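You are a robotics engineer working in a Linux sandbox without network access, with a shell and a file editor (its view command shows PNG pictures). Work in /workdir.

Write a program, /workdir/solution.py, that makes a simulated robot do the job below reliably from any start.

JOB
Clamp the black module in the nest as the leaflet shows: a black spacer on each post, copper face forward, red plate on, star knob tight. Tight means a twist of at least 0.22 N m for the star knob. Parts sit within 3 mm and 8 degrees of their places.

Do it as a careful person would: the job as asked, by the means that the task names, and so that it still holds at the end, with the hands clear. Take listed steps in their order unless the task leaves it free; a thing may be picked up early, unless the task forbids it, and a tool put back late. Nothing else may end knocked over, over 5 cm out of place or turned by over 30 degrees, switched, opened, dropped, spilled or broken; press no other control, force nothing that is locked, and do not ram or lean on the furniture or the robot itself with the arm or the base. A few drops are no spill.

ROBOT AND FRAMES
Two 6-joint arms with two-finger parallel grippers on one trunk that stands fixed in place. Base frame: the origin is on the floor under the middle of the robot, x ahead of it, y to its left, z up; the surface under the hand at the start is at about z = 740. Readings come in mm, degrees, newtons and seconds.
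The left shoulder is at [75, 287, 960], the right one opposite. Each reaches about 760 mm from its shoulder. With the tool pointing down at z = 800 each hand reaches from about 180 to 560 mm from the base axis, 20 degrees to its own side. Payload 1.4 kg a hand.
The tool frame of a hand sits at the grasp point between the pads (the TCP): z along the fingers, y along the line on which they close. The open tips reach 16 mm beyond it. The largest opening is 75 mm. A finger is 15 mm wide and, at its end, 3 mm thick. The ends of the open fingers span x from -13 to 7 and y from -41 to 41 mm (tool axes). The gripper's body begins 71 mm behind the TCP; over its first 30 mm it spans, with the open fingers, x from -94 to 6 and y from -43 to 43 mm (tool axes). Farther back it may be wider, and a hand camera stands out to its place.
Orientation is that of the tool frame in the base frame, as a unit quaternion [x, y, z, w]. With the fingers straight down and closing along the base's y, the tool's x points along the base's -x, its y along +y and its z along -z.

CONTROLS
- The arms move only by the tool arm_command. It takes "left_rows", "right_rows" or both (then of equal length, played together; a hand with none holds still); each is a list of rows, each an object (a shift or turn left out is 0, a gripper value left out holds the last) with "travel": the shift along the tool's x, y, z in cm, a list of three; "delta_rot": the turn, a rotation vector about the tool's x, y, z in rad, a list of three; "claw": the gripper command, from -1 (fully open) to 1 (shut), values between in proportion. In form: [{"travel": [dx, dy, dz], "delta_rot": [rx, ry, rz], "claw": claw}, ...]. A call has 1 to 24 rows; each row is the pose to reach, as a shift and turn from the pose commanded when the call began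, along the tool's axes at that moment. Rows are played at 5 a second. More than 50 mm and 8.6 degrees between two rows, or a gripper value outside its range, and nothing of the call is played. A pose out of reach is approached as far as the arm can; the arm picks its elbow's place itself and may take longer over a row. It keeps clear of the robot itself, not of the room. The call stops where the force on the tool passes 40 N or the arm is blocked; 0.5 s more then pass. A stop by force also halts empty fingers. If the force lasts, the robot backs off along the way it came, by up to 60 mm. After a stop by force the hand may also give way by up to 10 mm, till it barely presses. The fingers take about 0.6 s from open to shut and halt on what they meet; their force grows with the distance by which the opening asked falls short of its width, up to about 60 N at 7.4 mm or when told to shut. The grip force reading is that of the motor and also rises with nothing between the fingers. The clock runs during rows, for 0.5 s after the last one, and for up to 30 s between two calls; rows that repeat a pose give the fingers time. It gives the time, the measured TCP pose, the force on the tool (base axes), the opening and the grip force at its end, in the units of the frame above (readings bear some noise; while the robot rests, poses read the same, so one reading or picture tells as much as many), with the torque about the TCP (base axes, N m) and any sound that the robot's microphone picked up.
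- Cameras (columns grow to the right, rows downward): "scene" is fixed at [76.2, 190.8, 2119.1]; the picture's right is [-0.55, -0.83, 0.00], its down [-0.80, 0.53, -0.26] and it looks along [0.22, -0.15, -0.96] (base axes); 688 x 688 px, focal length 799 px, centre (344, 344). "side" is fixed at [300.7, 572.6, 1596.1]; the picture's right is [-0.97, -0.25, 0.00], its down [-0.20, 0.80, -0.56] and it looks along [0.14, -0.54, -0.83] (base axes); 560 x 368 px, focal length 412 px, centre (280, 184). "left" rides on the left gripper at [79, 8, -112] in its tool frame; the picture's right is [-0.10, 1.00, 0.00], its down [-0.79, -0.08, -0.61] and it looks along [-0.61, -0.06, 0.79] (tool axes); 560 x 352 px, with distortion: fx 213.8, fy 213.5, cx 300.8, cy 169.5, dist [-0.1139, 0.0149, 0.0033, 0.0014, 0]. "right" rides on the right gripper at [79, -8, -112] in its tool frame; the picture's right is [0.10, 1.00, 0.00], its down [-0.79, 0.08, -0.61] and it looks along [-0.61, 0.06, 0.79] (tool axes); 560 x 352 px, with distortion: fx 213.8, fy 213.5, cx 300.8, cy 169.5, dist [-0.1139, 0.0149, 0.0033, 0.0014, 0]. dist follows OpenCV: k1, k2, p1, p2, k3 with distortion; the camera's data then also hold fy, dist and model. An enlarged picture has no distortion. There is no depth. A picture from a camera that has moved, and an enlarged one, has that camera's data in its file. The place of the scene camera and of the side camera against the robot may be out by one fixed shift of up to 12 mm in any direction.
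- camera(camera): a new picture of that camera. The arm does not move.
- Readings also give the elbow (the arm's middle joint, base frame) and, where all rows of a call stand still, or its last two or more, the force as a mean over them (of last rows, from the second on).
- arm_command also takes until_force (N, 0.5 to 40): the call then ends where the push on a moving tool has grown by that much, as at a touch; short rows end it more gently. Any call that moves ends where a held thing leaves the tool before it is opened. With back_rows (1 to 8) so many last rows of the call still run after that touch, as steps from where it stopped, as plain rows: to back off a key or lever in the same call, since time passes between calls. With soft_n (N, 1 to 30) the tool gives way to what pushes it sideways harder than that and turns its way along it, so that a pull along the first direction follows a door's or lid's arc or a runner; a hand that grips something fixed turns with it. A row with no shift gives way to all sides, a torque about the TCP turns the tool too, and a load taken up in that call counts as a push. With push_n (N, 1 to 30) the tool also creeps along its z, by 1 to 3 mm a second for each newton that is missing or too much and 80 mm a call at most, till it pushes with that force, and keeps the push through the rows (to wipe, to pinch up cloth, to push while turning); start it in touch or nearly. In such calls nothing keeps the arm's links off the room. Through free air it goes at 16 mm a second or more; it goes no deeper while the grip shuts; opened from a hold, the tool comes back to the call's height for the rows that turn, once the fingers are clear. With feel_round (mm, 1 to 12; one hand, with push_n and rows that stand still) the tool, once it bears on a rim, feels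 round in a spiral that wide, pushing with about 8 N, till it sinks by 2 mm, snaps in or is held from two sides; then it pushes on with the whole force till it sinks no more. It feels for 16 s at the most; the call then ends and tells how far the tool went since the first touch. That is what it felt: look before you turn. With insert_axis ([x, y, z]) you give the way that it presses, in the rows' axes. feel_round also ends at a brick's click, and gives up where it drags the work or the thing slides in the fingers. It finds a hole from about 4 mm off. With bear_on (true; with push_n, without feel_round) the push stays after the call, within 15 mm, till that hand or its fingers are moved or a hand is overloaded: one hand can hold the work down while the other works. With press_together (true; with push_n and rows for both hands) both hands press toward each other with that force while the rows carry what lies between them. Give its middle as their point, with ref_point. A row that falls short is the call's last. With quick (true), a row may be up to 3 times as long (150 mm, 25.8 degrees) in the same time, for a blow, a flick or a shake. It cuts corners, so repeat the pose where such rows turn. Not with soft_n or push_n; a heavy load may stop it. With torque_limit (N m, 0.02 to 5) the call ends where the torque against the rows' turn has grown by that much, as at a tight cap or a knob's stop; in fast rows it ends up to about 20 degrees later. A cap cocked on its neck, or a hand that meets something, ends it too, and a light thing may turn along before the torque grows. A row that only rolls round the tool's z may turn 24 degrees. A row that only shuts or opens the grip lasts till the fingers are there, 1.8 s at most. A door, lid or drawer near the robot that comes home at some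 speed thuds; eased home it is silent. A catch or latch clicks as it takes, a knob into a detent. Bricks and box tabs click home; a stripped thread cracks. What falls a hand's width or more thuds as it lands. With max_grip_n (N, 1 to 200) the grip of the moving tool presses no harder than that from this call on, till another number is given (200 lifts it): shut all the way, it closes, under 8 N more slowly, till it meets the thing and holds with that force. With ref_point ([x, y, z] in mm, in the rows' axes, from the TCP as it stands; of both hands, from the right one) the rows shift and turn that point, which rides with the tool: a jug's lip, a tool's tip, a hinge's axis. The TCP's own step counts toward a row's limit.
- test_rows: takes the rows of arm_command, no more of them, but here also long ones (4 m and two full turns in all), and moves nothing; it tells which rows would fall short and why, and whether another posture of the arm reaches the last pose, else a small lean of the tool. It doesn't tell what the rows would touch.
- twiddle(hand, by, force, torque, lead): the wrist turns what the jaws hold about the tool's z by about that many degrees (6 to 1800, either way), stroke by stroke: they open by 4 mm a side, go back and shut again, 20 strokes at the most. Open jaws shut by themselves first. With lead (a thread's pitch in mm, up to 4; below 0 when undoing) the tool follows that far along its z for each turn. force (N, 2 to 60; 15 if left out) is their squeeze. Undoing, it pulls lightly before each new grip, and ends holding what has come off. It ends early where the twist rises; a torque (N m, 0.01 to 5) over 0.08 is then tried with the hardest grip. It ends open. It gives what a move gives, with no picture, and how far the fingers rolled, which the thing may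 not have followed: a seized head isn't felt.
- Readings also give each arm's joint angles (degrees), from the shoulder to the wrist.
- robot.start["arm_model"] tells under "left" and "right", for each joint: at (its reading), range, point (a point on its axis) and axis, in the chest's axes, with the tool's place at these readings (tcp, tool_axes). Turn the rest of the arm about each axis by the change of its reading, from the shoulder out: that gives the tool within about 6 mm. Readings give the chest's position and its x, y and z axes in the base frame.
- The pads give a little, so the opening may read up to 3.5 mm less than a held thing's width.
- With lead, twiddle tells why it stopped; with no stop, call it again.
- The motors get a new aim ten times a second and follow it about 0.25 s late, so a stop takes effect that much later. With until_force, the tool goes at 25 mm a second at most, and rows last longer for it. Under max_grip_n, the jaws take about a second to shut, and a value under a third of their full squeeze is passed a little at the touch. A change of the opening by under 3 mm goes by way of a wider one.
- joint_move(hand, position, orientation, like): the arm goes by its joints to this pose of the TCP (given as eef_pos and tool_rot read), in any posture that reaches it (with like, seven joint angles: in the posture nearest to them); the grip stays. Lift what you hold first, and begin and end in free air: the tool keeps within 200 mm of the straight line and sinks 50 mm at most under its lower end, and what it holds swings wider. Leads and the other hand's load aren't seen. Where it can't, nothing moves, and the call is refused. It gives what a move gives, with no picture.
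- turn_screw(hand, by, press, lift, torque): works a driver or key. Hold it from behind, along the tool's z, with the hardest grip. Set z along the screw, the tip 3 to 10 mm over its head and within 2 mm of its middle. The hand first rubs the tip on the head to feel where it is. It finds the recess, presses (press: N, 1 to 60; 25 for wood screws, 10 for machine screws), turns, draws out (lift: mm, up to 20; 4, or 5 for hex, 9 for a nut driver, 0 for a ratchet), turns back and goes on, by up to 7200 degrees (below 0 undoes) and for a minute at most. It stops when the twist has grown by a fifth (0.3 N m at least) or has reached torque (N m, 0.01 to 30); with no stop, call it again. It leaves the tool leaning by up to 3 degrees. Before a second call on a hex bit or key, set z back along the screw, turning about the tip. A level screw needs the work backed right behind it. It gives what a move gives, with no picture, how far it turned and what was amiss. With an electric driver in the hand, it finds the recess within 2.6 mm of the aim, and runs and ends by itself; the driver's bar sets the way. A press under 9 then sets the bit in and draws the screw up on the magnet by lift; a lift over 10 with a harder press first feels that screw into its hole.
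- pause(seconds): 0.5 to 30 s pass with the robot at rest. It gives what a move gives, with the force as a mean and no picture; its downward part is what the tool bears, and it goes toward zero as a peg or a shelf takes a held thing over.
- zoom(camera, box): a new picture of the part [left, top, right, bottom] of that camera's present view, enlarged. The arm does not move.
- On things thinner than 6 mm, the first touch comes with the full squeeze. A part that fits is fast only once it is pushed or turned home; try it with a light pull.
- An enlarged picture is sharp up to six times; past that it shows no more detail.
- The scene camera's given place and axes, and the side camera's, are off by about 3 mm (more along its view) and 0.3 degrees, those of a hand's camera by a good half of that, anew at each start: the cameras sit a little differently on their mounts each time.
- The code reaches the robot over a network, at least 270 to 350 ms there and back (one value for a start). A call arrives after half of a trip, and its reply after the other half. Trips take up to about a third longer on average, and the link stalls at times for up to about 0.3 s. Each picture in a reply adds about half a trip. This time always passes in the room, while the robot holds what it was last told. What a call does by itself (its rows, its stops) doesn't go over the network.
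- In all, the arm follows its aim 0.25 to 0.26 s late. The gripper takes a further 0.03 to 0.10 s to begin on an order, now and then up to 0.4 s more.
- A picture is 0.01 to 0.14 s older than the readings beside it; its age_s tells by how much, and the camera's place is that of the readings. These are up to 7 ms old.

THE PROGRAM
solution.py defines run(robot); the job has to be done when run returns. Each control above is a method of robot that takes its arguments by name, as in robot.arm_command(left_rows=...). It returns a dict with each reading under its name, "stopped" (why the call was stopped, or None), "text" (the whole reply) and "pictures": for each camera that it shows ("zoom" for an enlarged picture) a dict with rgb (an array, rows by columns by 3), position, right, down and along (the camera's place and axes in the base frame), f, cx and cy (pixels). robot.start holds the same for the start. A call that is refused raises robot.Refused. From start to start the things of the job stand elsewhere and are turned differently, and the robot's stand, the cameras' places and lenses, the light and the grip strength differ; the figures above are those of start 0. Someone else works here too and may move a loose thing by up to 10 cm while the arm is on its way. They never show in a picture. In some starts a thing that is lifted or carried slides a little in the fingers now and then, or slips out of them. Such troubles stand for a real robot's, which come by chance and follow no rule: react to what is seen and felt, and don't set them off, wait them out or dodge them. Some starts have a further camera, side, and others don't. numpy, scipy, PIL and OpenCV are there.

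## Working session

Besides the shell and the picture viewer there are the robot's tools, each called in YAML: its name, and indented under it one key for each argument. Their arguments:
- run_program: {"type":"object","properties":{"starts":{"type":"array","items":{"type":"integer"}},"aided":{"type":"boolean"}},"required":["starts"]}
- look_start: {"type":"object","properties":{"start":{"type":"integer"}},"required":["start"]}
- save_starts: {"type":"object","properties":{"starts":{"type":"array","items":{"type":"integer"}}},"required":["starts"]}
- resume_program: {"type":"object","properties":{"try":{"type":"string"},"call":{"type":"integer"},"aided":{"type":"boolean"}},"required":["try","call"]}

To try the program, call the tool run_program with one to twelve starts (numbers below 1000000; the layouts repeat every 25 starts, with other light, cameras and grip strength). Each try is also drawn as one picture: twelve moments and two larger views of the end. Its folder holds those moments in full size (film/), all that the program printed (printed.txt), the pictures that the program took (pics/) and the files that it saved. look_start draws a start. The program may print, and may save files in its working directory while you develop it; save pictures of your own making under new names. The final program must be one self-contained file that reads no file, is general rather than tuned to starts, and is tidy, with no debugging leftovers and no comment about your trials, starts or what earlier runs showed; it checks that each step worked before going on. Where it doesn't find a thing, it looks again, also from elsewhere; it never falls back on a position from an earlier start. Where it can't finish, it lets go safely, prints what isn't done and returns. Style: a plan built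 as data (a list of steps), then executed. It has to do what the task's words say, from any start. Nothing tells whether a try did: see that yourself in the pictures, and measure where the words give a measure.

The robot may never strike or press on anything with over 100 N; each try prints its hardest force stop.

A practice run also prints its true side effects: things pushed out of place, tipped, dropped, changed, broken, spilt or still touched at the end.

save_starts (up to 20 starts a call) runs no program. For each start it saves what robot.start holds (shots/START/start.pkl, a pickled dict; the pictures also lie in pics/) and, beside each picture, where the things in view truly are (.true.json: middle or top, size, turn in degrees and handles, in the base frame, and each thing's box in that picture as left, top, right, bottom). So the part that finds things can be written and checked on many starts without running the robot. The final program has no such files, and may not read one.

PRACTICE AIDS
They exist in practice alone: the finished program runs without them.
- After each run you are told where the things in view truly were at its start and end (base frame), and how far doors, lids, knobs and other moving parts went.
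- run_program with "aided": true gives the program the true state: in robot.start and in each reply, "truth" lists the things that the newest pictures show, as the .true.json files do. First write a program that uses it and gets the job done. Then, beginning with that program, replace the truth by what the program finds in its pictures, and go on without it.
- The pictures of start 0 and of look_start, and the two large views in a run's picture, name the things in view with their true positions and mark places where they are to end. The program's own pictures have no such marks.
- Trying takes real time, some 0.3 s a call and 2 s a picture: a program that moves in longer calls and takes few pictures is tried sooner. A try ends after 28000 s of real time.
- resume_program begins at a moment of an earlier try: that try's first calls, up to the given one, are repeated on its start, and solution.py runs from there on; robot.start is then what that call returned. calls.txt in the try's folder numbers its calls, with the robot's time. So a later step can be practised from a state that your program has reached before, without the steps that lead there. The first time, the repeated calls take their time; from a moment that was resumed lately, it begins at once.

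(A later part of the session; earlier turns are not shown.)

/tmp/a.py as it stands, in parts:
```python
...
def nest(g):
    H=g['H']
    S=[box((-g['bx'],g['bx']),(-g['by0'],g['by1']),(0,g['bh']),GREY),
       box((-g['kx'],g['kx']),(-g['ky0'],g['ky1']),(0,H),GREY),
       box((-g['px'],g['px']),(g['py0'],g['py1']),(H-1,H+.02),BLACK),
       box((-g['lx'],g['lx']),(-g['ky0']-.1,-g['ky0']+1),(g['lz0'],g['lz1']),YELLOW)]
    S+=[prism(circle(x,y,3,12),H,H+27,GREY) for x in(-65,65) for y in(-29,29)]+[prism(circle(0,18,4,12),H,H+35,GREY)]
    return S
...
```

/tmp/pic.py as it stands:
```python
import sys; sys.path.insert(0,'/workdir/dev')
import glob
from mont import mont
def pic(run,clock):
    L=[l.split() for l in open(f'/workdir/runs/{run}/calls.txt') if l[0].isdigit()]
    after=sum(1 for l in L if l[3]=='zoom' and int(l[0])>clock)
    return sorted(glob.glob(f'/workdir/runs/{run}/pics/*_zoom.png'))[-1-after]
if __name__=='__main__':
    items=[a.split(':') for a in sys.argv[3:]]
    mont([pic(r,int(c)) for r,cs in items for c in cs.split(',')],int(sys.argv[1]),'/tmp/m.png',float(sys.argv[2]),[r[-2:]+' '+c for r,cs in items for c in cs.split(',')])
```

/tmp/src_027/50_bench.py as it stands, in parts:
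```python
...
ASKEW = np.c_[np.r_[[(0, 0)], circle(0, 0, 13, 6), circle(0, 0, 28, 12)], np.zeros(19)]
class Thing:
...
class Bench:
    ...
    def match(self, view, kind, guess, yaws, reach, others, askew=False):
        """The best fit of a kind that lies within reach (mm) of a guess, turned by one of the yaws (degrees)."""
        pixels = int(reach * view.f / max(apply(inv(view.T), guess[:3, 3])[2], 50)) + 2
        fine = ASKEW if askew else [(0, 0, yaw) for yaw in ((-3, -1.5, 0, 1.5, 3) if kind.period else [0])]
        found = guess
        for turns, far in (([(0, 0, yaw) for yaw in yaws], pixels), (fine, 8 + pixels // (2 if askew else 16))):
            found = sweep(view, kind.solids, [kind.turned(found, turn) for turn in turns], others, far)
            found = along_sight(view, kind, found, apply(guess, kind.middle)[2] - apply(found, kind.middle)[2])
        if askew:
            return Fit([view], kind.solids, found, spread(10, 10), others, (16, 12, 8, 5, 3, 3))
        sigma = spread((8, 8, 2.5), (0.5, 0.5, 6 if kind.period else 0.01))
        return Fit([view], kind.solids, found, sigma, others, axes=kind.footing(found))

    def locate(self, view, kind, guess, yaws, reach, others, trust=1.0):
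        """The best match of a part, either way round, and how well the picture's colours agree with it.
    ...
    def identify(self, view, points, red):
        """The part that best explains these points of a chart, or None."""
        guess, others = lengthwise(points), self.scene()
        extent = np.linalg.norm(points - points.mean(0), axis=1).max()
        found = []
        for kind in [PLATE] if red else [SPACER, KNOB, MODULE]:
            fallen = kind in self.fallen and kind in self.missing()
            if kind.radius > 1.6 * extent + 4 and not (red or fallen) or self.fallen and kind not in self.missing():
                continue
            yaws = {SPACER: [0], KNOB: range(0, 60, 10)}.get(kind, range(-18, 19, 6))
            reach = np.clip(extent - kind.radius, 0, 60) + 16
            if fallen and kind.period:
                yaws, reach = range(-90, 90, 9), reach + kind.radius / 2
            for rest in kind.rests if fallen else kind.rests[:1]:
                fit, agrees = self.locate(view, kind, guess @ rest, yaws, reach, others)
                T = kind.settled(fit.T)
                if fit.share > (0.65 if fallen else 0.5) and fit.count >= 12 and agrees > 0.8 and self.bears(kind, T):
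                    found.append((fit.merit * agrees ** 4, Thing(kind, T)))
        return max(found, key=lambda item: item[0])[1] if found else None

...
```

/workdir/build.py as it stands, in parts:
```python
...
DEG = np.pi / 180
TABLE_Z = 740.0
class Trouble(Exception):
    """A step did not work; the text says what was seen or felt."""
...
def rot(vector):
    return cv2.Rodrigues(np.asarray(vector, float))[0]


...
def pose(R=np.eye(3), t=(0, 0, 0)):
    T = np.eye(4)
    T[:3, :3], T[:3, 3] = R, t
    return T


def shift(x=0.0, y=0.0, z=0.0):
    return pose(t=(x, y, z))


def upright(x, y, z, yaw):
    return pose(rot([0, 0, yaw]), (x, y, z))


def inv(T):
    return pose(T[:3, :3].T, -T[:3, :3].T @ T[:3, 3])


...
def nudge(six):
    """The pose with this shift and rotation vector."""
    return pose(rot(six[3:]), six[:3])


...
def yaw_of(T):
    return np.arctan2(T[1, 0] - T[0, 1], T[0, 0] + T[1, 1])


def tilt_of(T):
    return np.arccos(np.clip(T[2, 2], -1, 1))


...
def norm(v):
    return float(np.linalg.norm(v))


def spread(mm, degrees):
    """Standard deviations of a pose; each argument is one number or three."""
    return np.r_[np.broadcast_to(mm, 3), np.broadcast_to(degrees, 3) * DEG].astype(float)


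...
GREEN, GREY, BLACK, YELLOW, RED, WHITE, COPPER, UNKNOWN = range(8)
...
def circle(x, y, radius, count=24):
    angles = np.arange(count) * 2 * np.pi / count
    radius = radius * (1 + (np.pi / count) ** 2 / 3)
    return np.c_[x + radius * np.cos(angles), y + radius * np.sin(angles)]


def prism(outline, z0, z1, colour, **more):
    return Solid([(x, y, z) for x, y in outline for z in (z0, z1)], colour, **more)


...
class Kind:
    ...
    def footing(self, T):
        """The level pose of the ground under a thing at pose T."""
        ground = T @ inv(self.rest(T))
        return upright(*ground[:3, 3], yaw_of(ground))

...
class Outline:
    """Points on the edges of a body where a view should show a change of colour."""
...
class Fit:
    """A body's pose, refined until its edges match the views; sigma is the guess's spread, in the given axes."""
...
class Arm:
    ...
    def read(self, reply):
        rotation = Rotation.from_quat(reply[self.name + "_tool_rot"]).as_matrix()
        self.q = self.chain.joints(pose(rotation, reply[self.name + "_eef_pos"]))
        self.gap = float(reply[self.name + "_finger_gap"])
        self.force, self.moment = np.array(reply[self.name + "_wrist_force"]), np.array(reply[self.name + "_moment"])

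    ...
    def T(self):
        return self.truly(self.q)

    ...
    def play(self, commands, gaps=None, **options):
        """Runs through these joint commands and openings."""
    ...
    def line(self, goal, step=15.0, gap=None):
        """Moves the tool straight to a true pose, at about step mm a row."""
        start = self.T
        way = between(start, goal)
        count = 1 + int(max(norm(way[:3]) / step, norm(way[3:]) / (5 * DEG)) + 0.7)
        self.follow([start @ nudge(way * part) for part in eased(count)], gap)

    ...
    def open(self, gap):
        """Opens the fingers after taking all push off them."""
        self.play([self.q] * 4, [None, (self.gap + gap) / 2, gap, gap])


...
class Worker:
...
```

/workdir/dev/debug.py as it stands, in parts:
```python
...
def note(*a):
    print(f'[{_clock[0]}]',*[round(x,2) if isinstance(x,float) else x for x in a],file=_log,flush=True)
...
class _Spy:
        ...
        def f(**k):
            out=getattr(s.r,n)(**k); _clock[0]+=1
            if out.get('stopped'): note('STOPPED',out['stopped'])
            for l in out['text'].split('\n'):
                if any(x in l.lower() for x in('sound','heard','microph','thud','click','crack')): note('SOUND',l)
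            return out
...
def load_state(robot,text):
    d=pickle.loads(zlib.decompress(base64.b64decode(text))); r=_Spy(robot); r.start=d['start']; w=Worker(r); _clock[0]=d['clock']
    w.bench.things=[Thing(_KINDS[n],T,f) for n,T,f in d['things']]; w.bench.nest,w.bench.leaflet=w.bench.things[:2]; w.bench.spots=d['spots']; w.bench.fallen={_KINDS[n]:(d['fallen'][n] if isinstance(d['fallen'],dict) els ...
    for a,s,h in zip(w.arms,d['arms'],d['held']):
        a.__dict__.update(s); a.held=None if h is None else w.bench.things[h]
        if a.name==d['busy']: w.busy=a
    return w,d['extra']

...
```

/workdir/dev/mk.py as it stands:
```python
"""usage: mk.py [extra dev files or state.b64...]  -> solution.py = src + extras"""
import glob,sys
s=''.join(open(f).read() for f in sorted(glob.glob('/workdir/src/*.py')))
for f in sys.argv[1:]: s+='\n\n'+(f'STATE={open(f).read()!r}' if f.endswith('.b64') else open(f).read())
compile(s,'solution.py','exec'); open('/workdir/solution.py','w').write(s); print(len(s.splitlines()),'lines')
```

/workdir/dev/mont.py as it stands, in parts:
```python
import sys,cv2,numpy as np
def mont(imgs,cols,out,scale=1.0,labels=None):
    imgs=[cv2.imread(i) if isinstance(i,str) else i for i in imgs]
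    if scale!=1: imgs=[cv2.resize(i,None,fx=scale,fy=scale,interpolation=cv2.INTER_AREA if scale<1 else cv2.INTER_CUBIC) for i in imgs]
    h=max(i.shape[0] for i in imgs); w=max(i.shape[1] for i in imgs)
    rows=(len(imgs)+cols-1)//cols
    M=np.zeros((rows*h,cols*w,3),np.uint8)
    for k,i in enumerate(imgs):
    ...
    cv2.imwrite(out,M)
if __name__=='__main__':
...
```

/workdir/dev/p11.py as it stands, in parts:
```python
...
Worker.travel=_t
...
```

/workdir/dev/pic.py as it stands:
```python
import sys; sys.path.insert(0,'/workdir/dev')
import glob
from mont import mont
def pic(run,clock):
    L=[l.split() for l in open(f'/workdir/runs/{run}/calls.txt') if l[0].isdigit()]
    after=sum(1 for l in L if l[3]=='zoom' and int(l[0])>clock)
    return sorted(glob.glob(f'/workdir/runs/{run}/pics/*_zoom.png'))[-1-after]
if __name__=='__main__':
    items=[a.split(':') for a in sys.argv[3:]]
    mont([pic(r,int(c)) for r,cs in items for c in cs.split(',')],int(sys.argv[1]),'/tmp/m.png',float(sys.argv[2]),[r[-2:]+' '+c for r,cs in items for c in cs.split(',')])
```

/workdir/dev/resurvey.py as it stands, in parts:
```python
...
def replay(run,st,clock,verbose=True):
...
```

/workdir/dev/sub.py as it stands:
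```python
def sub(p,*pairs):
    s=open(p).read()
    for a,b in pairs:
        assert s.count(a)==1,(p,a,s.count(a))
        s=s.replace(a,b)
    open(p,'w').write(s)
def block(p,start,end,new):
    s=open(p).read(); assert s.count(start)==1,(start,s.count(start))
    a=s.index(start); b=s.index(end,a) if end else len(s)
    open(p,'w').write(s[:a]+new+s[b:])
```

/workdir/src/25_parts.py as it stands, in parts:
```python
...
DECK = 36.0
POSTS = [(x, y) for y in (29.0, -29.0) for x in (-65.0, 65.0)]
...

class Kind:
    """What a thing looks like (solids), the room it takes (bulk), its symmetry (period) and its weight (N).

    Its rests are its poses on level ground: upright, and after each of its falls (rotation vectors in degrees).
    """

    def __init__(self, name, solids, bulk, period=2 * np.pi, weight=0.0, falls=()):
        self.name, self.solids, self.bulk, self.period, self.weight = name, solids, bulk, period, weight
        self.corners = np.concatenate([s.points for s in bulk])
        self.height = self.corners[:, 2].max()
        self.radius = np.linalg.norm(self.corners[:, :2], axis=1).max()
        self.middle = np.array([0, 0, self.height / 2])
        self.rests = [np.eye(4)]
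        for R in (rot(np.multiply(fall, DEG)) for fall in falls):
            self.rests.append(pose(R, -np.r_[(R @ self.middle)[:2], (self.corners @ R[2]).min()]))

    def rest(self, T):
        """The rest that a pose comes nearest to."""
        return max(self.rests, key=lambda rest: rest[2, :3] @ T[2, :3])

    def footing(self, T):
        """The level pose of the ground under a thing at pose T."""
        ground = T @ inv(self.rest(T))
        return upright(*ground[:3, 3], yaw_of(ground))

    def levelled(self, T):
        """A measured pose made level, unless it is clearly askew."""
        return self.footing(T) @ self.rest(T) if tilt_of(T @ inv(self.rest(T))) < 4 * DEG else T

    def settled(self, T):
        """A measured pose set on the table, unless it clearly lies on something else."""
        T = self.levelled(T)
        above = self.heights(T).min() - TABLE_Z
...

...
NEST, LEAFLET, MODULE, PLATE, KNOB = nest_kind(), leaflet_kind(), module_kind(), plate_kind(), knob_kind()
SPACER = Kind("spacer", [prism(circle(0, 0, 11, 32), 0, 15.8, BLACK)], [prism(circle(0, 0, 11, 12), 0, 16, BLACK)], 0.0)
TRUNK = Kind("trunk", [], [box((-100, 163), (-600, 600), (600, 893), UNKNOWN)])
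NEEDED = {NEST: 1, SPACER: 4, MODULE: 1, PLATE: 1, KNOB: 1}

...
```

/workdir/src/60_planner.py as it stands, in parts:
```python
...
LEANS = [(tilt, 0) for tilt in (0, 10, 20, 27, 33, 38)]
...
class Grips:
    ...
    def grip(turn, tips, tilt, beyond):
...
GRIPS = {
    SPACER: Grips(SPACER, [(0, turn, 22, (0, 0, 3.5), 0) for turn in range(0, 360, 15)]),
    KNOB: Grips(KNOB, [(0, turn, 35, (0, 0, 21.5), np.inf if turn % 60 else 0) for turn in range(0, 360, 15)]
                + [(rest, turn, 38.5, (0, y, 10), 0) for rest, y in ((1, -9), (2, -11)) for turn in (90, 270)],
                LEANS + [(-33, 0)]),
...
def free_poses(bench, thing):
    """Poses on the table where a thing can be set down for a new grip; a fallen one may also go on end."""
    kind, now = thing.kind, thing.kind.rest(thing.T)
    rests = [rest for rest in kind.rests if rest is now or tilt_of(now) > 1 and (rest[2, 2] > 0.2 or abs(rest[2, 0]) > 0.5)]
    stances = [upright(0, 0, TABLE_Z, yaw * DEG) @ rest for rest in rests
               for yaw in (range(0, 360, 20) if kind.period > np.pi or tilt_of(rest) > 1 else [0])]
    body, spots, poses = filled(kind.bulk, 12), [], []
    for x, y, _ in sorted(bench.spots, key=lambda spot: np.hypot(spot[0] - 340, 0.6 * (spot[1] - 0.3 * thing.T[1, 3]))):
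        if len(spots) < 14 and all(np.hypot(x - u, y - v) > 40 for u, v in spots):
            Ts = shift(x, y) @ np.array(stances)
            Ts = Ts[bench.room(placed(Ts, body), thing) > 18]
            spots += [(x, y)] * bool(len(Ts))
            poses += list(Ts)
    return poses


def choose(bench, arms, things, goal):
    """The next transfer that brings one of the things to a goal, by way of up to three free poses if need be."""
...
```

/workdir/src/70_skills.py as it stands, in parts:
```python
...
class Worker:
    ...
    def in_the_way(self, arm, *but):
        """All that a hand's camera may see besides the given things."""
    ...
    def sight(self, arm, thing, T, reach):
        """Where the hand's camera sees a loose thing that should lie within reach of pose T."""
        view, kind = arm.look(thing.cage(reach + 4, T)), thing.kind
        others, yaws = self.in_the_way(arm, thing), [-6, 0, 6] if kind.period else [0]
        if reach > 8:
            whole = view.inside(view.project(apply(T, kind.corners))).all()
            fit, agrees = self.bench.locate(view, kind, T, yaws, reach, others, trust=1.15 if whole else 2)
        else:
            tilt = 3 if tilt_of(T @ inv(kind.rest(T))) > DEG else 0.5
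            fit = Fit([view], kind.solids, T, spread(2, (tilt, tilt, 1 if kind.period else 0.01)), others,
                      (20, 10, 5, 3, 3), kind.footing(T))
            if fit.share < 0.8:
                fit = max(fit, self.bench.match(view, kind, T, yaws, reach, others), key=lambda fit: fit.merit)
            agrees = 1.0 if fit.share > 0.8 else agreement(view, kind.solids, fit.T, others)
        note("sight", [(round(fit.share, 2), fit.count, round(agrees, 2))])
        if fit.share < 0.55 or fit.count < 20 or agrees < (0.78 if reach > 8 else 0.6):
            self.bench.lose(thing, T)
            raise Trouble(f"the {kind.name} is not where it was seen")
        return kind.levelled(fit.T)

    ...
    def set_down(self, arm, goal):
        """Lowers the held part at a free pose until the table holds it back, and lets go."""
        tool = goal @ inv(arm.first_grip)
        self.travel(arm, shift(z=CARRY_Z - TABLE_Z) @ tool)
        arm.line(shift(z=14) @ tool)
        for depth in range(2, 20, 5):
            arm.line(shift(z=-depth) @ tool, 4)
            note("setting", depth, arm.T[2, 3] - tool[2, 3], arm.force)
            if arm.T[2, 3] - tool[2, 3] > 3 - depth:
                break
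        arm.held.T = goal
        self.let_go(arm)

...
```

```bash
cd /workdir && for d in runs/0{0,1}*_start* runs/029* runs/030*; do grep -q "on purpose" $d/solution.py && continue; [ -f $d/printed.txt ] && grep -h "slipped\|left the tool\|slid in" $d/printed.txt | grep -v "free the hand" | sed 's/Trouble (\([^)]*\)).*\(slipped\|left the tool\|slid in\).*/\1 \2/; s/post [0-9]//' | sort -u; done | sort | uniq -c; ls -d runs/0{0,1}*_start* runs/029* runs/030* | wc -l; for s in 125 128 130; do grep -n "TROUBLE\|DROPPED" runs/031_start$s/log.txt | cut -c1-130 | tail -7; done
```

```text
      1 put a spacer on  slipped
      1 put the module in its pocket, copper face forward left the tool
      1 put the module in its pocket, copper face forward slipped
      1 put the red plate on left the tool
      2 put the red plate on slid in
      1 put the red plate on slipped
69
63:[101] TROUBLE put a spacer on post 2 let go on purpose
81:[128] TROUBLE put a spacer on post 2 the spacer is not where it was seen
111:[160] TROUBLE put a spacer on post 3 the spacer is not where it was seen
122:[202] DROPPED 0.05 -9.7 [447.7 174.  823.4] [-147.  -105.5   83.4]
123:[202] TROUBLE put a spacer on post 3 let go on purpose
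132:[228] TROUBLE put a spacer on post 3 the spacer is not where it was seen
135:[254] TROUBLE put a spacer on post 3 no spacer is to be seen
91:[168] TROUBLE put a spacer on post 3 the spacer is not where it was seen
102:[202] DROPPED 0.98 -5.26 [425.3   5.5 824.9] [-71.3 -26.   84.9]
103:[202] TROUBLE put a spacer on post 3 let go on purpose
145:[279] TROUBLE put a spacer on post 4 the spacer is not where it was seen
148:[299] TROUBLE put a spacer on post 4 no spacer is to be seen
151:[319] TROUBLE put a spacer on post 4 no spacer is to be seen
157:[342] TROUBLE put a spacer on post 4 the spacer is not where it was seen
61:[144] DROPPED 0 -1.73 [488.5  90.6 820.5] [-160.1  -67.    80.5]
62:[144] TROUBLE put a spacer on post 2 let go on purpose
99:[190] TROUBLE put a spacer on post 3 the spacer is not where it was seen
110:[235] DROPPED 0.48 8.36 [495.3 108.6 821.8] [-178.2  -60.2   81.8]
111:[235] TROUBLE put a spacer on post 3 let go on purpose
114:[260] TROUBLE put a spacer on post 3 no spacer is to be seen
120:[295] TROUBLE put a spacer on post 3 the spacer is not where it was seen
```

```bash
cd /workdir && export OMP_NUM_THREADS=1; cp -r src /tmp/src_030; python3 - <<'E'
exec(open('dev/sub.py').read())
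block('src/25_parts.py','class Kind:','    def rest(self, T):','''class Kind:
    """What a thing looks like (solids), the room it takes (bulk), its symmetry (period) and its weight (N).

    Its rests are its poses on level ground: upright, and after each of its falls (rotation vectors in degrees).
    Let go within steady degrees of a rest, it comes to that rest.
    """

    def __init__(self, name, solids, bulk, period=2 * np.pi, weight=0.0, falls=(), steady=4):
        self.name, self.solids, self.bulk, self.period = name, solids, bulk, period
        self.weight, self.steady = weight, steady * DEG
        self.corners = np.concatenate([s.points for s in bulk])
        self.height = self.corners[:, 2].max()
        self.radius = np.linalg.norm(self.corners[:, :2], axis=1).max()
        self.middle = np.array([0, 0, self.height / 2])
        self.rests = [np.eye(4)] + [self.grounded(fall) for fall in falls]

    def grounded(self, degrees):
        """The pose in which it touches level ground when turned by this rotation vector."""
        R = rot(np.multiply(degrees, DEG))
        return pose(R, -np.r_[(R @ self.middle)[:2], (self.corners @ R[2]).min()])

    def shows_yaw(self, T):
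        return self.period > 0 or tilt_of(T) > 0.1

''')
sub('src/25_parts.py',('tilt_of(T @ inv(self.rest(T))) < 4 * DEG else T','tilt_of(T @ inv(self.rest(T))) < self.steady else T'),
('''SPACER = Kind("spacer", [prism(circle(0, 0, 11, 32), 0, 15.8, BLACK)], [prism(circle(0, 0, 11, 12), 0, 16, BLACK)], 0.0)
''','''SPACER = Kind("spacer", [prism(circle(0, 0, 11, 32), 0, 15.8, BLACK)], [prism(circle(0, 0, 11, 12), 0, 16, BLACK)],
              period=0.0, falls=[(90, 0, 0)], steady=40)
'''))
sub('src/50_bench.py',('((-3, -1.5, 0, 1.5, 3) if kind.period else [0])','((-3, -1.5, 0, 1.5, 3) if kind.shows_yaw(guess) else [0])'),
('6 if kind.period else 0.01','6 if kind.shows_yaw(guess) else 0.01'),
('''            yaws = {SPACER: [0], KNOB: range(0, 60, 10)}.get(kind, range(-18, 19, 6))
            reach = np.clip(extent - kind.radius, 0, 60) + 16
            if fallen and kind.period:
                yaws, reach = range(-90, 90, 9), reach + kind.radius / 2
            for rest in kind.rests if fallen else kind.rests[:1]:
                fit, agrees = self.locate(view, kind, guess @ rest, yaws, reach, others)
''','''            yaws = range(0, 60, 10) if kind is KNOB else range(-18, 19, 6)
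            reach = np.clip(extent - kind.radius, 0, 60) + 16
            if fallen:
                yaws, reach = range(-90, 90, 9), reach + kind.radius / 2
            for rest in kind.rests if fallen else kind.rests[:1]:
                fit, agrees = self.locate(view, kind, guess @ rest, yaws, reach, others)
'''),
('''        fine = ASKEW if askew else [(0, 0, yaw) for yaw in ((-3, -1.5, 0, 1.5, 3) if kind.shows_yaw(guess) else [0])]
''','''        yaws, fine = (yaws, (-3, -1.5, 0, 1.5, 3)) if kind.shows_yaw(guess) else ([0], [0])
        fine = ASKEW if askew else [(0, 0, yaw) for yaw in fine]
'''))
sub('src/70_skills.py',('self.in_the_way(arm, thing), [-6, 0, 6] if kind.period else [0]','self.in_the_way(arm, thing), (-6, 0, 6)'),
('1 if kind.period else 0.01','1 if kind.shows_yaw(T) else 0.01'),('        arm.held.T = goal\n','        arm.held.T = arm.held.kind.settled(goal)\n'))
sub('src/60_planner.py',('''for turn in range(0, 360, 15)]),
    KNOB''','''for turn in range(0, 360, 15)]
                  + [(1, turn, 22, (0, 0, 3.5), 0) for turn in (90, 270)], LEANS + [(-20, 0)]),
    KNOB'''),
('''    stances = [upright(0, 0, TABLE_Z, yaw * DEG) @ rest for rest in rests
               for yaw in (range(0, 360, 20) if kind.period > np.pi or tilt_of(rest) > 1 else [0])]
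''','''    if kind is SPACER and tilt_of(now) > 1:
        rests.append(kind.grounded((35, 0, 0)))
    stances = [upright(0, 0, TABLE_Z, yaw * DEG) @ rest for rest in rests
               for yaw in (range(0, 360, 20) if kind.period > np.pi or tilt_of(rest) > 0.1 else [0])]
'''),
('''new grip; a fallen one may also go on end."""''','''new grip.

    A fallen one may also be stood up or put on end, and a spacer left on its rim to drop flat.
    """'''))
E
cat > /tmp/t1.py <<'E'
exec(open('/workdir/dev/resurvey.py').read().split("if __name__")[0])
w,_=load_state(R,open('/workdir/runs/027_start104/state119.b64').read())
b=w.bench
goal=b.nest.T@shift(*POSTS[3],DECK)
for yaw in (0,70,140,200,280):
  for at in ((300,-220),(580,200)):
    th=Thing(SPACER,upright(*at,TABLE_Z,yaw*DEG)@SPACER.rests[1]); b.things.append(th); out=[]
    for k in range(5):
        t0=time.time(); tr=choose(b,w.arms,[th],goal)
        if not np.isfinite(tr.cost): out.append('inf'); break
        a=th.T@tr.grip; c=tr.goal@tr.grip
        out.append(f'{tr.arm.name[0]} {tr.cost:.0f} tilt {np.arcsin(-a[2,0])/DEG:.0f}->{np.arcsin(-c[2,0])/DEG:.0f} part {tilt_of(tr.goal)/DEG:.0f} {time.time()-t0:.0f}s')
        if tr.final: break
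        th.T=SPACER.settled(tr.goal)
    print(yaw,at,out); b.things.remove(th)
E
timeout 550 python3 /tmp/t1.py; grep -n "STATE\|TROUBLE" runs/031_start130/log.txt | tail -8 | cut -c1-100;  grep -n "STATE\|TROUBLE" runs/031_start129/log.txt | tail -8 | cut -c1-100
```

```text
0 (300, -220) ['r 39 tilt -20->35 part 35 12s', 'r 15 tilt -0->-0 part 0 0s']
0 (580, 200) ['inf']
70 (300, -220) ['r 44 tilt -20->35 part 35 10s', 'r 15 tilt -0->-0 part 0 0s']
70 (580, 200) ['l 57 tilt 20->20 part 90 9s', 'r 39 tilt -20->35 part 35 9s', 'r 15 tilt -0->-0 part 0 0s']
140 (300, -220) ['r 37 tilt -20->35 part 35 11s', 'r 15 tilt -0->-0 part 0 0s']
140 (580, 200) ['l 63 tilt 33->33 part 90 10s', 'r 39 tilt -20->35 part 35 9s', 'r 15 tilt -0->-0 part 0 0s']
200 (300, -220) ['r 38 tilt -20->35 part 35 10s', 'r 15 tilt -0->-0 part 0 0s']
200 (580, 200) ['l 42 tilt 38->-17 part 35 9s', 'r 17 tilt 20->20 part 0 0s']
280 (300, -220) ['r 56 tilt 10->10 part 90 11s', 'l 39 tilt -20->35 part 35 9s', 'r 16 tilt -0->-0 part 0 0s']
280 (580, 200) ['l 39 tilt 33->-22 part 35 8s', 'r 17 tilt 20->20 part 0 0s']
89:[184] STATE 3
99:[190] TROUBLE put a spacer on post 3 the spacer is not where it was seen
101:[192] STATE 3
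111:[235] TROUBLE put a spacer on post 3 let go on purpose
113:[237] STATE 3
114:[260] TROUBLE put a spacer on post 3 no spacer is to be seen
116:[261] STATE 3
120:[295] TROUBLE put a spacer on post 3 the spacer is not where it was seen
148:[205] STATE 4
152:[207] TROUBLE put a spacer on post 4 the spacer is not where it was seen
154:[208] STATE 4
155:[236] TROUBLE put a spacer on post 4 no spacer is to be seen
157:[237] STATE 4
158:[265] TROUBLE put a spacer on post 4 no spacer is to be seen
160:[266] STATE 4
161:[294] TROUBLE put a spacer on post 4 no spacer is to be seen
```

```bash
cd /workdir && export OMP_NUM_THREADS=1; python3 - <<'E'
exec(open('dev/sub.py').read())
sub('src/60_planner.py',('[(1, turn, 22, (0, 0, 3.5), 0) for turn in (90, 270)]','[(1, turn, 22 if turn % 180 else 16, (0, 0, 3.5), 0) for turn in range(0, 360, 90)]'))
E
(timeout 250 python3 dev/resurvey.py 031_start129 208 209 213 217; cp /tmp/m.png /tmp/m1.png; timeout 200 python3 dev/resurvey.py 031_start130 237 238 ) 2>&1 | cut -c1-200
```

```text
   spacer [484. 169.] -> [486. 167. 740.] [-0.  0.  1.] share 0.23 n 16 agrees 0.90 0.1s
   spacer [489. 176.] -> [491. 171. 751.] [-0.  1. -0.] share 0.19 n 13 agrees 0.91 0.2s
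   spacer [647.  51.] -> [610.  50. 740.] [ 0. -0.  1.] share 0.28 n 12 agrees 0.23 0.1s
   spacer [649.  59.] -> [614.  56. 751.] [ 0.  1. -0.] share 0.18 n 9 agrees 0.21 0.2s
031_start129 left 212 2 2s [] missing ['spacer']
   spacer [484. 169.] -> [485. 168. 740.] [-0. -0.  1.] share 0.18 n 11 agrees 0.93 0.1s
   spacer [488. 176.] -> [491. 172. 750.] [ 0.  1. -0.] share 0.99 n 68 agrees 0.99 0.2s
031_start129 left 213 1 1s [('spacer', [491.0, 172.0, 751.0], [0.0, 1.0, 0.0])] missing []
   spacer [485. 171.] -> [487. 171. 740.] [-0. -0.  1.] share 0.30 n 22 agrees 0.87 0.2s
   spacer [493. 173.] -> [491. 174. 751.] [0. 1. 0.] share 1.00 n 76 agrees 1.00 0.3s
031_start129 scene 217 0 1s [('spacer', [491.0, 174.0, 751.0], [0.0, 1.0, 0.0])] missing []
   spacer [432. 177.] -> [430. 178. 740.] [-0. -0.  1.] share 0.30 n 16 agrees 0.83 0.1s
   spacer [436. 170.] -> [434. 170. 750.] [0. 1. 0.] share 1.00 n 60 agrees 0.99 0.4s
   spacer [394. 138.] -> [395. 138. 740.] [-0. -0.  1.] share 0.30 n 17 agrees 0.93 0.2s
   spacer [401. 142.] -> [397. 131. 751.] [0. 1. 0.] share 0.32 n 23 agrees 0.92 0.3s
031_start130 left 239 2 2s [('spacer', [434.0, 170.0, 751.0], [0.0, 1.0, 0.0])] missing ['spacer']
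```

View /tmp/m.png

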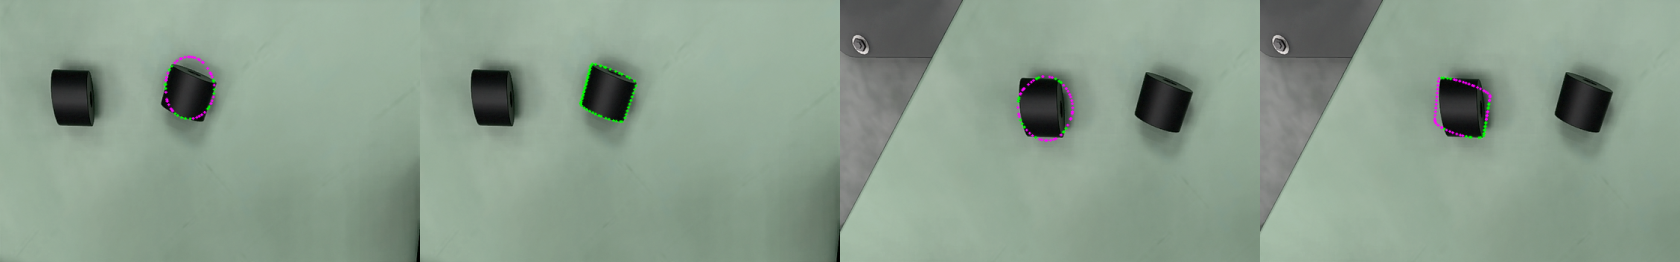

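```bash
cd /workdir && export OMP_NUM_THREADS=1; cat > /tmp/t4.py <<'E'
exec(open('/workdir/dev/resurvey.py').read().split("if __name__")[0])
_sw=sweep
def sweep(view,solids,guesses,others=(),reach=40):
    if len(guesses)>10:
        out=[]
        for g in guesses:
            T=_sw(view,solids,[g],others,reach); f=Fit([view],solids,T,spread((8,8,2.5),(.5,.5,6)),others,axes=SPACER.footing(T))
            out.append(f'{yaw_of(SPACER.footing(g))/DEG:.0f}:{len(Outline(view,solids,g,others,spacing=3.0*np.ceil(reach/22)+3,margin=2.).points)}:{f.share:.2f}')
        T=_sw(view,solids,guesses,others,reach); print(reach,'picked',round(yaw_of(SPACER.footing(T))/DEG),out)
    return _sw(view,solids,guesses,others,reach)
replay('031_start130',237,238)
E
timeout 200 python3 /tmp/t4.py
```

```text
   spacer [432. 177.] -> [430. 178. 740.] [-0. -0.  1.] share 0.30 n 16 agrees 0.83 0.1s
64 picked -157 ['122:25:0.47', '131:23:0.22', '140:19:0.27', '149:24:0.22', '158:27:0.18', '167:26:0.18', '176:19:0.12', '-175:21:0.20', '-166:28:0.50', '-157:28:1.00', '-148:22:1.00', '-139:21:0.43', '-130:22:0.25', '-121:18:0.22', '-112:25:0.13', '-103:31:0.19', '-94:25:0.25', '-85:24:0.33', '-76:25:0.25', '-67:25:0.48']
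   spacer [436. 170.] -> [434. 170. 750.] [0. 1. 0.] share 1.00 n 60 agrees 0.99 2.1s
   spacer [394. 138.] -> [395. 138. 740.] [-0. -0.  1.] share 0.30 n 17 agrees 0.93 0.2s
70 picked -149 ['-149:23:0.39', '-140:23:0.48', '-131:16:0.38', '-122:18:0.35', '-113:20:0.25', '-104:16:0.15', '-95:21:0.17', '-86:20:0.16', '-77:26:0.13', '-68:21:0.23', '-59:23:0.98', '-50:16:0.98', '-41:21:1.00', '-32:17:0.35', '-23:17:0.28', '-14:22:0.22', '-5:18:0.13', '4:24:0.12', '13:20:0.18', '22:20:0.38']
   spacer [401. 142.] -> [397. 131. 751.] [0. 1. 0.] share 0.32 n 23 agrees 0.92 2.1s
031_start130 left 239 2 6s [('spacer', [434.0, 170.0, 751.0], [0.0, 1.0, 0.0])] missing ['spacer']
```

```bash
cd /workdir && export OMP_NUM_THREADS=1; python3 - <<'E'
exec(open('dev/sub.py').read())
sub('src/50_bench.py',('''        yaws, fine = (yaws, (-3, -1.5, 0, 1.5, 3)) if kind.shows_yaw(guess) else ([0], [0])
        fine = ASKEW if askew else [(0, 0, yaw) for yaw in fine]
        found = guess
        for turns, far in (([(0, 0, yaw) for yaw in yaws], pixels), (fine, 8 + pixels // (2 if askew else 16))):
''','''        coarse = [(0, 0, yaw) for yaw in (yaws if kind.shows_yaw(guess) else [0])]
        fine = ASKEW if askew else coarse if kind is SPACER else [(0, 0, yaw) for yaw in (-3, -1.5, 0, 1.5, 3)]
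        found = guess
        for turns, far in ((coarse, pixels), (fine, 8 + pixels // (2 if askew else 16))):
'''))
E
(timeout 250 python3 dev/resurvey.py 031_start129 208 209 ; timeout 200 python3 dev/resurvey.py 031_start130 237 238 243 247;  grep -n "STATE" runs/031_start13[1]/log.txt runs/031_start12[56]/log.txt | awk -F: '{a[$1]=$3} END{for(k in a) print k,a[k]}') 2>&1 | cut -c1-200
```

```text
   spacer [484. 169.] -> [486. 167. 740.] [-0.  0.  1.] share 0.23 n 16 agrees 0.90 0.1s
   spacer [489. 176.] -> [493. 172. 748.] [ 0.  1. -0.] share 0.99 n 69 agrees 0.99 0.5s
031_start129 left 212 2 1s [('spacer', [493.0, 172.0, 751.0], [0.0, 1.0, 0.0])] missing []
   spacer [432. 177.] -> [430. 178. 740.] [-0. -0.  1.] share 0.30 n 16 agrees 0.83 0.1s
   spacer [436. 170.] -> [434. 170. 750.] [0. 1. 0.] share 1.00 n 59 agrees 0.99 0.5s
   spacer [394. 138.] -> [395. 138. 740.] [-0. -0.  1.] share 0.30 n 17 agrees 0.93 0.2s
   spacer [401. 142.] -> [388. 132. 750.] [-0.  1.  0.] share 1.00 n 63 agrees 0.99 0.7s
031_start130 left 239 2 3s [('spacer', [434.0, 170.0, 751.0], [0.0, 1.0, 0.0]), ('spacer', [388.0, 132.0, 751.0], [0.0, 1.0, 0.0])] missing []
   spacer [431. 178.] -> [429. 180. 740.] [0. 0. 1.] share 0.23 n 15 agrees 0.75 0.2s
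   spacer [435. 171.] -> [435. 171. 751.] [-0.  1.  0.] share 0.95 n 59 agrees 0.99 0.5s
   spacer [395. 139.] -> [396. 140. 740.] [-0. -0.  1.] share 0.21 n 14 agrees 0.88 0.2s
   spacer [397. 147.] -> [401. 144. 751.] [-0.  1. -0.] share 0.99 n 66 agrees 0.99 0.5s
031_start130 scene 244 2 2s [('spacer', [435.0, 171.0, 751.0], [0.0, 1.0, 0.0]), ('spacer', [401.0, 145.0, 751.0], [0.0, 1.0, 0.0])] missing []
   spacer [430. 178.] -> [429. 180. 740.] [-0.  0.  1.] share 0.33 n 11 agrees 0.76 0.1s
   spacer [434. 171.] -> [434. 171. 751.] [0. 1. 0.] share 1.00 n 29 agrees 0.99 0.4s
   spacer [394. 140.] -> [394. 140. 740.] [0. 0. 1.] share 0.62 n 8 agrees 0.82 0.2s
   spacer [400. 145.] -> [399. 145. 751.] [-0.  1.  0.] share 1.00 n 18 agrees 0.96 0.3s
031_start130 left 248 2 2s [('spacer', [434.0, 171.0, 751.0], [0.0, 1.0, 0.0]), ('spacer', [399.0, 145.0, 751.0], [0.0, 1.0, 0.0])] missing []
runs/031_start131/log.txt [277] STATE 4
runs/031_start126/log.txt [147] STATE 2
runs/031_start125/log.txt [230] STATE 3
```

```bash
cd /workdir && sed -i '/^ATTEMPTS=4/d' dev/p11.py && python3 dev/mk.py dev/debug.py dev/p11.py
```

```text
1714 lines
```

run_program:
  starts: [126,129,130,131,132,133]

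```text
start 126: the program ran to its end; ended at 491 s after 248 calls; force stops 0; side effects: none; picture: runs/032_start126/film.png
truly, at the start (base frame, mm): sample module middle [322.0, 36.0, 761.0], turned 67.0 degrees; clamp plate middle [422.0, -220.0, 750.0], turned -124.0 degrees; nest spacer middle [359.0, 176.0, 748.0], turned 74.0 degrees; nest spacer middle [476.0, 199.0, 748.0], turned -172.0 degrees; nest spacer middle [382.0, 21.0, 748.0], turned 86.0 degrees; nest spacer middle [318.0, 170.0, 748.0], turned 6.0 degrees; star knob middle [292.0, -120.0, 757.0], turned -14.0 degrees; nest leaflet middle [631.0, 72.0, 873.0], turned -86.0 degrees
truly, at the end (base frame, mm): sample module middle [322.0, 36.0, 761.0], turned 67.0 degrees; clamp plate middle [422.0, -220.0, 750.0], turned -124.0 degrees; nest spacer middle [424.0, 92.0, 784.0], turned -118.0 degrees; nest spacer middle [424.0, -38.0, 784.0], turned -127.0 degrees; nest spacer middle [482.0, -38.0, 784.0], turned 112.0 degrees; nest spacer middle [482.0, 93.0, 784.0], turned 2.0 degrees; star knob middle [292.0, -120.0, 757.0], turned -14.0 degrees; nest leaflet middle [631.0, 72.0, 873.0], turned -86.0 degrees; long sleeve middle [398.0, -675.0, 773.0], turned -90.0 degrees; long sleeve middle [463.0, -675.0, 773.0], turned -90.0 degrees
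Trouble (put a spacer on post 1): let go on purpose
Trouble (put a spacer on post 2): let go on purpose
Trouble (put a spacer on post 2): the spacer is not where it was seen
Trouble (put a spacer on post 3): let go on purpose
Trouble (put a spacer on post 4): let go on purpose
The module is clamped and the knob is tight.

start 129: the program ran to its end; ended at 754 s after 336 calls; force stops 0; side effects: none; picture: runs/032_start129/film.png
truly, at the start (base frame, mm): sample module middle [367.0, -59.0, 761.0], turned -29.0 degrees; clamp plate middle [418.0, -438.0, 750.0], turned 146.0 degrees; nest spacer middle [469.0, 32.0, 748.0], turned 170.0 degrees; nest spacer middle [337.0, 156.0, 748.0], turned -6.0 degrees; nest spacer middle [447.0, -297.0, 748.0], turned 179.0 degrees; nest spacer middle [512.0, 22.0, 748.0], turned 76.0 degrees; star knob middle [361.0, -228.0, 757.0], turned -92.0 degrees; electronic load middle [433.0, 620.0, 799.0], turned -90.0 degrees; nest leaflet middle [693.0, -153.0, 873.0], turned -92.0 degrees
truly, at the end (base frame, mm): sample module middle [367.0, -59.0, 761.0], turned -29.0 degrees; clamp plate middle [418.0, -438.0, 750.0], turned 146.0 degrees; nest spacer middle [783.0, 222.0, 751.0], turned -27.0 degrees; nest spacer middle [532.0, -58.0, 784.0], turned 107.0 degrees; nest spacer middle [532.0, -188.0, 784.0], turned -167.0 degrees; nest spacer middle [474.0, -58.0, 784.0], turned 64.0 degrees; star knob middle [361.0, -228.0, 757.0], turned -92.0 degrees; electronic load middle [433.0, 620.0, 799.0], turned -90.0 degrees
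Trouble (put a spacer on post 1): let go on purpose
Trouble (put a spacer on post 2): let go on purpose
Trouble (put a spacer on post 3): let go on purpose
Trouble (put a spacer on post 4): no spacer is to be seen
Trouble (put a spacer on post 4): no spacer is to be seen
Trouble (put a spacer on post 4): no spacer is to be seen
Trouble (put a spacer on post 4): no spacer is to be seen
Trouble (put a spacer on post 4): no spacer is to be seen
Trouble (put a spacer on post 4): no spacer is to be seen
Not done: put a spacer on post 4

start 130: the program ran to its end; ended at 532 s after 256 calls; force stops 0; side effects: none; picture: runs/032_start130/film.png
truly, at the start (base frame, mm): sample module middle [583.0, 237.0, 761.0], turned 154.0 degrees; clamp plate middle [520.0, -331.0, 750.0], turned -69.0 degrees; nest spacer middle [441.0, 177.0, 748.0], turned 136.0 degrees; nest spacer middle [384.0, 123.0, 748.0], turned 5.0 degrees; nest spacer middle [484.0, 82.0, 748.0], turned 44.0 degrees; nest spacer middle [402.0, -110.0, 748.0], turned -117.0 degrees; star knob middle [408.0, 1.0, 757.0], turned 89.0 degrees
truly, at the end (base frame, mm): sample module middle [583.0, 237.0, 761.0], turned 154.0 degrees; clamp plate middle [520.0, -331.0, 750.0], turned -69.0 degrees; nest spacer middle [524.0, -8.0, 784.0], turned 124.0 degrees; nest spacer middle [524.0, -138.0, 784.0], turned 15.0 degrees; nest spacer middle [582.0, -8.0, 784.0], turned 38.0 degrees; nest spacer middle [582.0, -138.0, 784.0], turned -16.0 degrees; star knob middle [408.0, 1.0, 757.0], turned 89.0 degrees; nest leaflet middle [739.0, -58.0, 873.0], turned -86.0 degrees; electronic load middle [483.0, 670.0, 799.0], turned -90.0 degrees
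Trouble (put a spacer on post 1): let go on purpose
Trouble (put a spacer on post 2): let go on purpose
Trouble (put a spacer on post 3): let go on purpose
Trouble (put a spacer on post 4): let go on purpose
The module is clamped and the knob is tight.

start 131: the program ran to its end; ended at 467 s after 245 calls; force stops 0; side effects: none; picture: runs/032_start131/film.png
truly, at the start (base frame, mm): sample module middle [464.0, 33.0, 761.0], turned -111.0 degrees; clamp plate middle [495.0, -400.0, 750.0], turned 38.0 degrees; nest spacer middle [413.0, -167.0, 748.0], turned 157.0 degrees; nest spacer middle [553.0, 124.0, 748.0], turned -170.0 degrees; nest spacer middle [396.0, -56.0, 748.0], turned 28.0 degrees; nest spacer middle [529.0, 14.0, 748.0], turned 118.0 degrees; star knob middle [473.0, -196.0, 757.0], turned -110.0 degrees; electronic load middle [483.0, 620.0, 799.0], turned -90.0 degrees; nest leaflet middle [733.0, -109.0, 873.0], turned -89.0 degrees
truly, at the end (base frame, mm): sample module middle [462.0, 34.0, 761.0], turned -111.0 degrees; clamp plate middle [495.0, -400.0, 750.0], turned 38.0 degrees; nest spacer middle [582.0, -58.0, 784.0], turned 159.0 degrees; nest spacer middle [524.0, -58.0, 784.0], turned 177.0 degrees; nest spacer middle [582.0, -188.0, 784.0], turned 13.0 degrees; nest spacer middle [524.0, -188.0, 784.0], turned -164.0 degrees; star knob middle [473.0, -196.0, 757.0], turned -110.0 degrees; nest leaflet middle [733.0, -109.0, 873.0], turned -89.0 degrees; electronic load middle [483.0, 620.0, 799.0], turned -90.0 degrees
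Trouble (put a spacer on post 1): let go on purpose
Trouble (put a spacer on post 2): let go on purpose
Trouble (put a spacer on post 3): let go on purpose
Trouble (put a spacer on post 4): let go on purpose
Trouble (put a spacer on post 4): the spacer is not where it was seen
The module is clamped and the knob is tight.

start 132: the program ran to its end; ended at 455 s after 230 calls; force stops 0; side effects: none; picture: runs/032_start132/film.png
truly, at the start (base frame, mm): sample module middle [441.0, 135.0, 761.0], turned 172.0 degrees; clamp plate middle [586.0, -265.0, 750.0], turned -155.0 degrees; nest spacer middle [302.0, -78.0, 748.0], turned 77.0 degrees; nest spacer middle [440.0, 70.0, 748.0], turned 179.0 degrees; nest spacer middle [293.0, 125.0, 748.0], turned 25.0 degrees; nest spacer middle [344.0, 19.0, 748.0], turned -120.0 degrees; star knob middle [262.0, 49.0, 757.0], turned 34.0 degrees; nest leaflet middle [641.0, 53.0, 873.0], turned -93.0 degrees
truly, at the end (base frame, mm): 
Trouble (put a spacer on post 1): let go on purpose
Trouble (put a spacer on post 2): let go on purpose
Trouble (put a spacer on post 3): let go on purpose
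Trouble (put a spacer on post 4): let go on purpose
The module is clamped and the knob is tight.

start 133: the program ran to its end; ended at 454 s after 235 calls; force stops 0; side effects: none; picture: runs/032_start133/film.png
truly, at the start (base frame, mm): sample module middle [373.0, -154.0, 761.0], turned 59.0 degrees; clamp plate middle [475.0, -336.0, 750.0], turned -88.0 degrees; nest spacer middle [497.0, -222.0, 748.0], turned 106.0 degrees; nest spacer middle [504.0, 201.0, 748.0], turned 97.0 degrees; nest spacer middle [408.0, 142.0, 748.0], turned 102.0 degrees; nest spacer middle [532.0, 253.0, 748.0], turned 143.0 degrees; star knob middle [391.0, -319.0, 757.0], turned 83.0 degrees; electronic load middle [433.0, 670.0, 799.0], turned -90.0 degrees
truly, at the end (base frame, mm): sample module middle [373.0, -154.0, 761.0], turned 59.0 degrees; clamp plate middle [475.0, -336.0, 750.0], turned -88.0 degrees; nest spacer middle [532.0, -138.0, 784.0], turned 118.0 degrees; nest spacer middle [532.0, -8.0, 784.0], turned 76.0 degrees; nest spacer middle [474.0, -138.0, 784.0], turned -136.0 degrees; nest spacer middle [474.0, -8.0, 784.0], turned 126.0 degrees; star knob middle [391.0, -319.0, 757.0], turned 83.0 degrees; nest leaflet middle [692.0, -73.0, 873.0], turned -90.0 degrees; electronic load middle [433.0, 670.0, 799.0], turned -90.0 degrees
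Trouble (put a spacer on post 1): let go on purpose
Trouble (put a spacer on post 2): let go on purpose
Trouble (put a spacer on post 3): the spacer is not where it was seen
Trouble (put a spacer on post 3): let go on purpose
Trouble (put a spacer on post 4): let go on purpose
The module is clamped and the knob is tight.
```

```bash
cd /workdir && for s in 126 130 131 132 133; do echo == $s; grep -A14 "transfer.* -\?10. .*\]$" runs/032_start$s/log.txt | grep -v " fit " | awk '/transfer/{p=($0 ~ /751\./)} p' | grep "transfer\|shut\|setting\|TROUBLE" | cut -c1-110 | head -14; grep "confirm \[" runs/032_start$s/log.txt | cut -c1-60 | tr '\n' ';'; echo; done; python3 dev/stat.py 032 | grep "^sight \|^shut\|^confirm"
```

```text
== 126
[205] transfer spacer left False 33 38.99 [478.9 347.6 751.3] [ 0. 10.  0.]
[214] shut [-2.1 -0.7  0.1  0.2 -0.2  0.1] 20.5
[219] TROUBLE put a spacer on post 4 let go on purpose
[59] confirm [0. 0. 0.] 0.0 0 0.01;[61] confirm [0. 0. 0.] 0.0 0 0.05;[64] confirm [-0.1 -0.1 -0.1] 0.06 2 0.09;[92] confirm [ 0.2  0.4 -0.1] 1.0 20 0.98;[153] confirm [ 0.2 -0.3 -0.2] 1.0 24 0.94;[205] confirm [-0.2  0.1 -0.1] 1.0 26 0.99;[248] confirm [-0.  -0.4  0.1] 1.0 24 0.97;
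== 130
[101] confirm [ 0.3 -0.1 -0.1] 1.0 28 0.98;[146] confirm [ 0.3  0.2 -0.1] 1.0 27 0.93;[194] confirm [-0.1 -0.2 -0.2] 1.0 24 0.99;[256] confirm [ 0.2 -0.  -0.2] 1.0 28 0.97;
== 131
[203] transfer spacer left False 27 44.36 [520.4  36.2 751.3] [ 0. 10.  0.]
[211] TROUBLE put a spacer on post 4 the spacer is not where it was seen
[80] confirm [0.4 0.4 0. ] 1.0 31 0.95;[126] confirm [ 0.4 -0.2 -0.1] 1.0 28 0.96;[142] confirm [0. 0. 0.] 0.0 0 0.02;[144] confirm [0. 0. 0.] 0.0 0 0.03;[146] confirm [0. 0. 0.] 0.0 0 0.06;[179] confirm [-0.1 -0.  -0.6] 0.97 29 0.98;[245] confirm [ 0.4  0.1 -0.1] 1.0 33 0.98;
== 132
[187] transfer spacer left False 0 53.37 [322.2 211.1 751.3] [ 0. 10.  0.]
[196] shut [-0.7 -0.9 -0.4  0.1  0.2  0.3] 20.6
[201] TROUBLE put a spacer on post 4 let go on purpose
[83] confirm [ 0.2  0.  -0.1] 1.0 27 0.99;[133] confirm [ 0.5 -0.3  0.1] 1.0 24 0.98;[151] confirm [-0. -0. -0.] 0.0 0 0.02;[153] confirm [ 0. -0.  0.] 0.0 0 0.04;[156] confirm [ 0. -0. -0.] 0.0 0 0.06;[187] confirm [-0.1  0.1 -0.2] 0.96 24 0.98;[230] confirm [ 0.3 -0.1 -0.2] 1.0 33 0.98;
== 133
[188] transfer spacer left False 33 40.51 [392.6 168.  751.3] [ 0. 10.  0.]
[198] shut [ 1.2  0.1 -0.5  0.1  0.1  0.2] 20.7
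[203] TROUBLE put a spacer on post 4 let go on purpose
[86] confirm [ 0.1 -0.  -0.2] 1.0 24 0.97;[129] confirm [ 0.  -0.1 -0. ] 1.0 23 0.98;[188] confirm [-0.3  0.1 -0.5] 1.0 18 0.99;[235] confirm [-0. -0.  0.] 1.0 34 1.0;
confirm spacer 32 min [0.   0.   0.   0.01] med [ 0.26  1.   24.    0.97] max [ 0.61  1.   34.    1.  ]
shut spacer 46 min [-2.3 -1.8 -2.  20. ] med [-0.4  -0.25 -0.85 20.6 ] max [ 2.1  1.9  0.7 21. ]
sight spacer 146 min [0. 0. 0.] med [ 1. 85.  1.] max [  1. 139.   1.]
```

```bash
cd /workdir && sed -n '/^\[203\] transfer/,/^\[232\]/p' runs/032_start131/log.txt | cut -c1-120 | head -24; python3 dev/pic.py 3 0.7 032_start131:205,207,211; cat > dev/p12.py <<'E'
# practice probe: lay each spacer on its side once before it is brought to its post; stop after the spacers
_travel=Worker.travel; _dropped=[]
def _t(self,a,goal,gap=None):
    n=sum(t.kind is SPACER and t.fixed for t in self.bench.things)
    if a.held is not None and a.held.kind is SPACER and n not in _dropped and tilt_of(a.held.T)<.1:
        _dropped.append(n)
        M=a.T@a.grip; tilt=np.arcsin(-a.T[2,0])/DEG
        lean=(-18 if tilt>12 else 20)
        a.line(M@inv(a.grip)@nudge([0,0,0,0,lean*DEG,0]))
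        h=a.held; a.held=None
        a.play([a.command]*4,a.gap+25)
        a.play([a.command]*4,0); a.held=h; note('DROPPED',lean,M[:3,3],(inv(self.bench.nest.T)@M)[:3,3])
        raise Trouble('let go on purpose')
    return _travel(self,a,goal,gap)
Worker.travel=_t
_bp=build_plan
def build_plan(): return _bp()[:5]
E
```

```text
[203] transfer spacer left False 27 44.36 [520.4  36.2 751.3] [ 0. 10.  0.]
[205]  fit 61 sight 0.77 30 [-0.3 -0.4 -0.9 -0.   2.3  0. ]
[205] sight [(0.77, 30, 0.98)]
[207]  fit 62 sight 0.58 19 [ 0.2 -1.8  1.2  0.  -0.  -0. ]
[207]  fit 63 sight 0.63 33 [-1.   0.2  0.8 -0.   0.5  0. ]
[207] sight [(0.63, 33, 0.96)]
[211]  fit 64 sight 0.65 11 [ 0.5 -0.  -0.   0.   0.2 -0. ]
[211]  fit 65 sight 0.32 8 [-0.4  0.3 -1.2 -0.   0.1  0. ]
[211] sight [(0.65, 11, 0.73)]
[211] TROUBLE put a spacer on post 4 the spacer is not where it was seen
[213] STEP 4 put a spacer on post 4
[213] STATE 4
[216] transfer spacer right True 33 23.51 [518.6  38.2 740. ] [ 0.  0. 10.]
[221]  fit 66 sight 1.0 46 [-0.2 -0.3 -0.7  0.  -0.   0. ]
[221] sight [(1.0, 46, 0.99)]
[223]  fit 67 sight 1.0 110 [ 0.1 -0.4  1.2 -0.1  0.  -0. ]
[223] sight [(1.0, 110, 1.0)]
[227]  fit 68 sight 1.0 120 [-0.3  0.4  0.3 -0.2  0.  -0. ]
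[227] sight [(1.0, 120, 1.0)]
[228] shut [-1.7 -0.8 -0.9  0.  -0.5 -0.1] 20.9
[231]  fit 69 sight_held 1.0 66 [ 1.7  1.  -1.8  0.1  0.1  0. ]
[232]  fit 70 sight_nest 0.97 484 [ 1.3  0.8 -0.5  0.  -0.1 -0.3]
```

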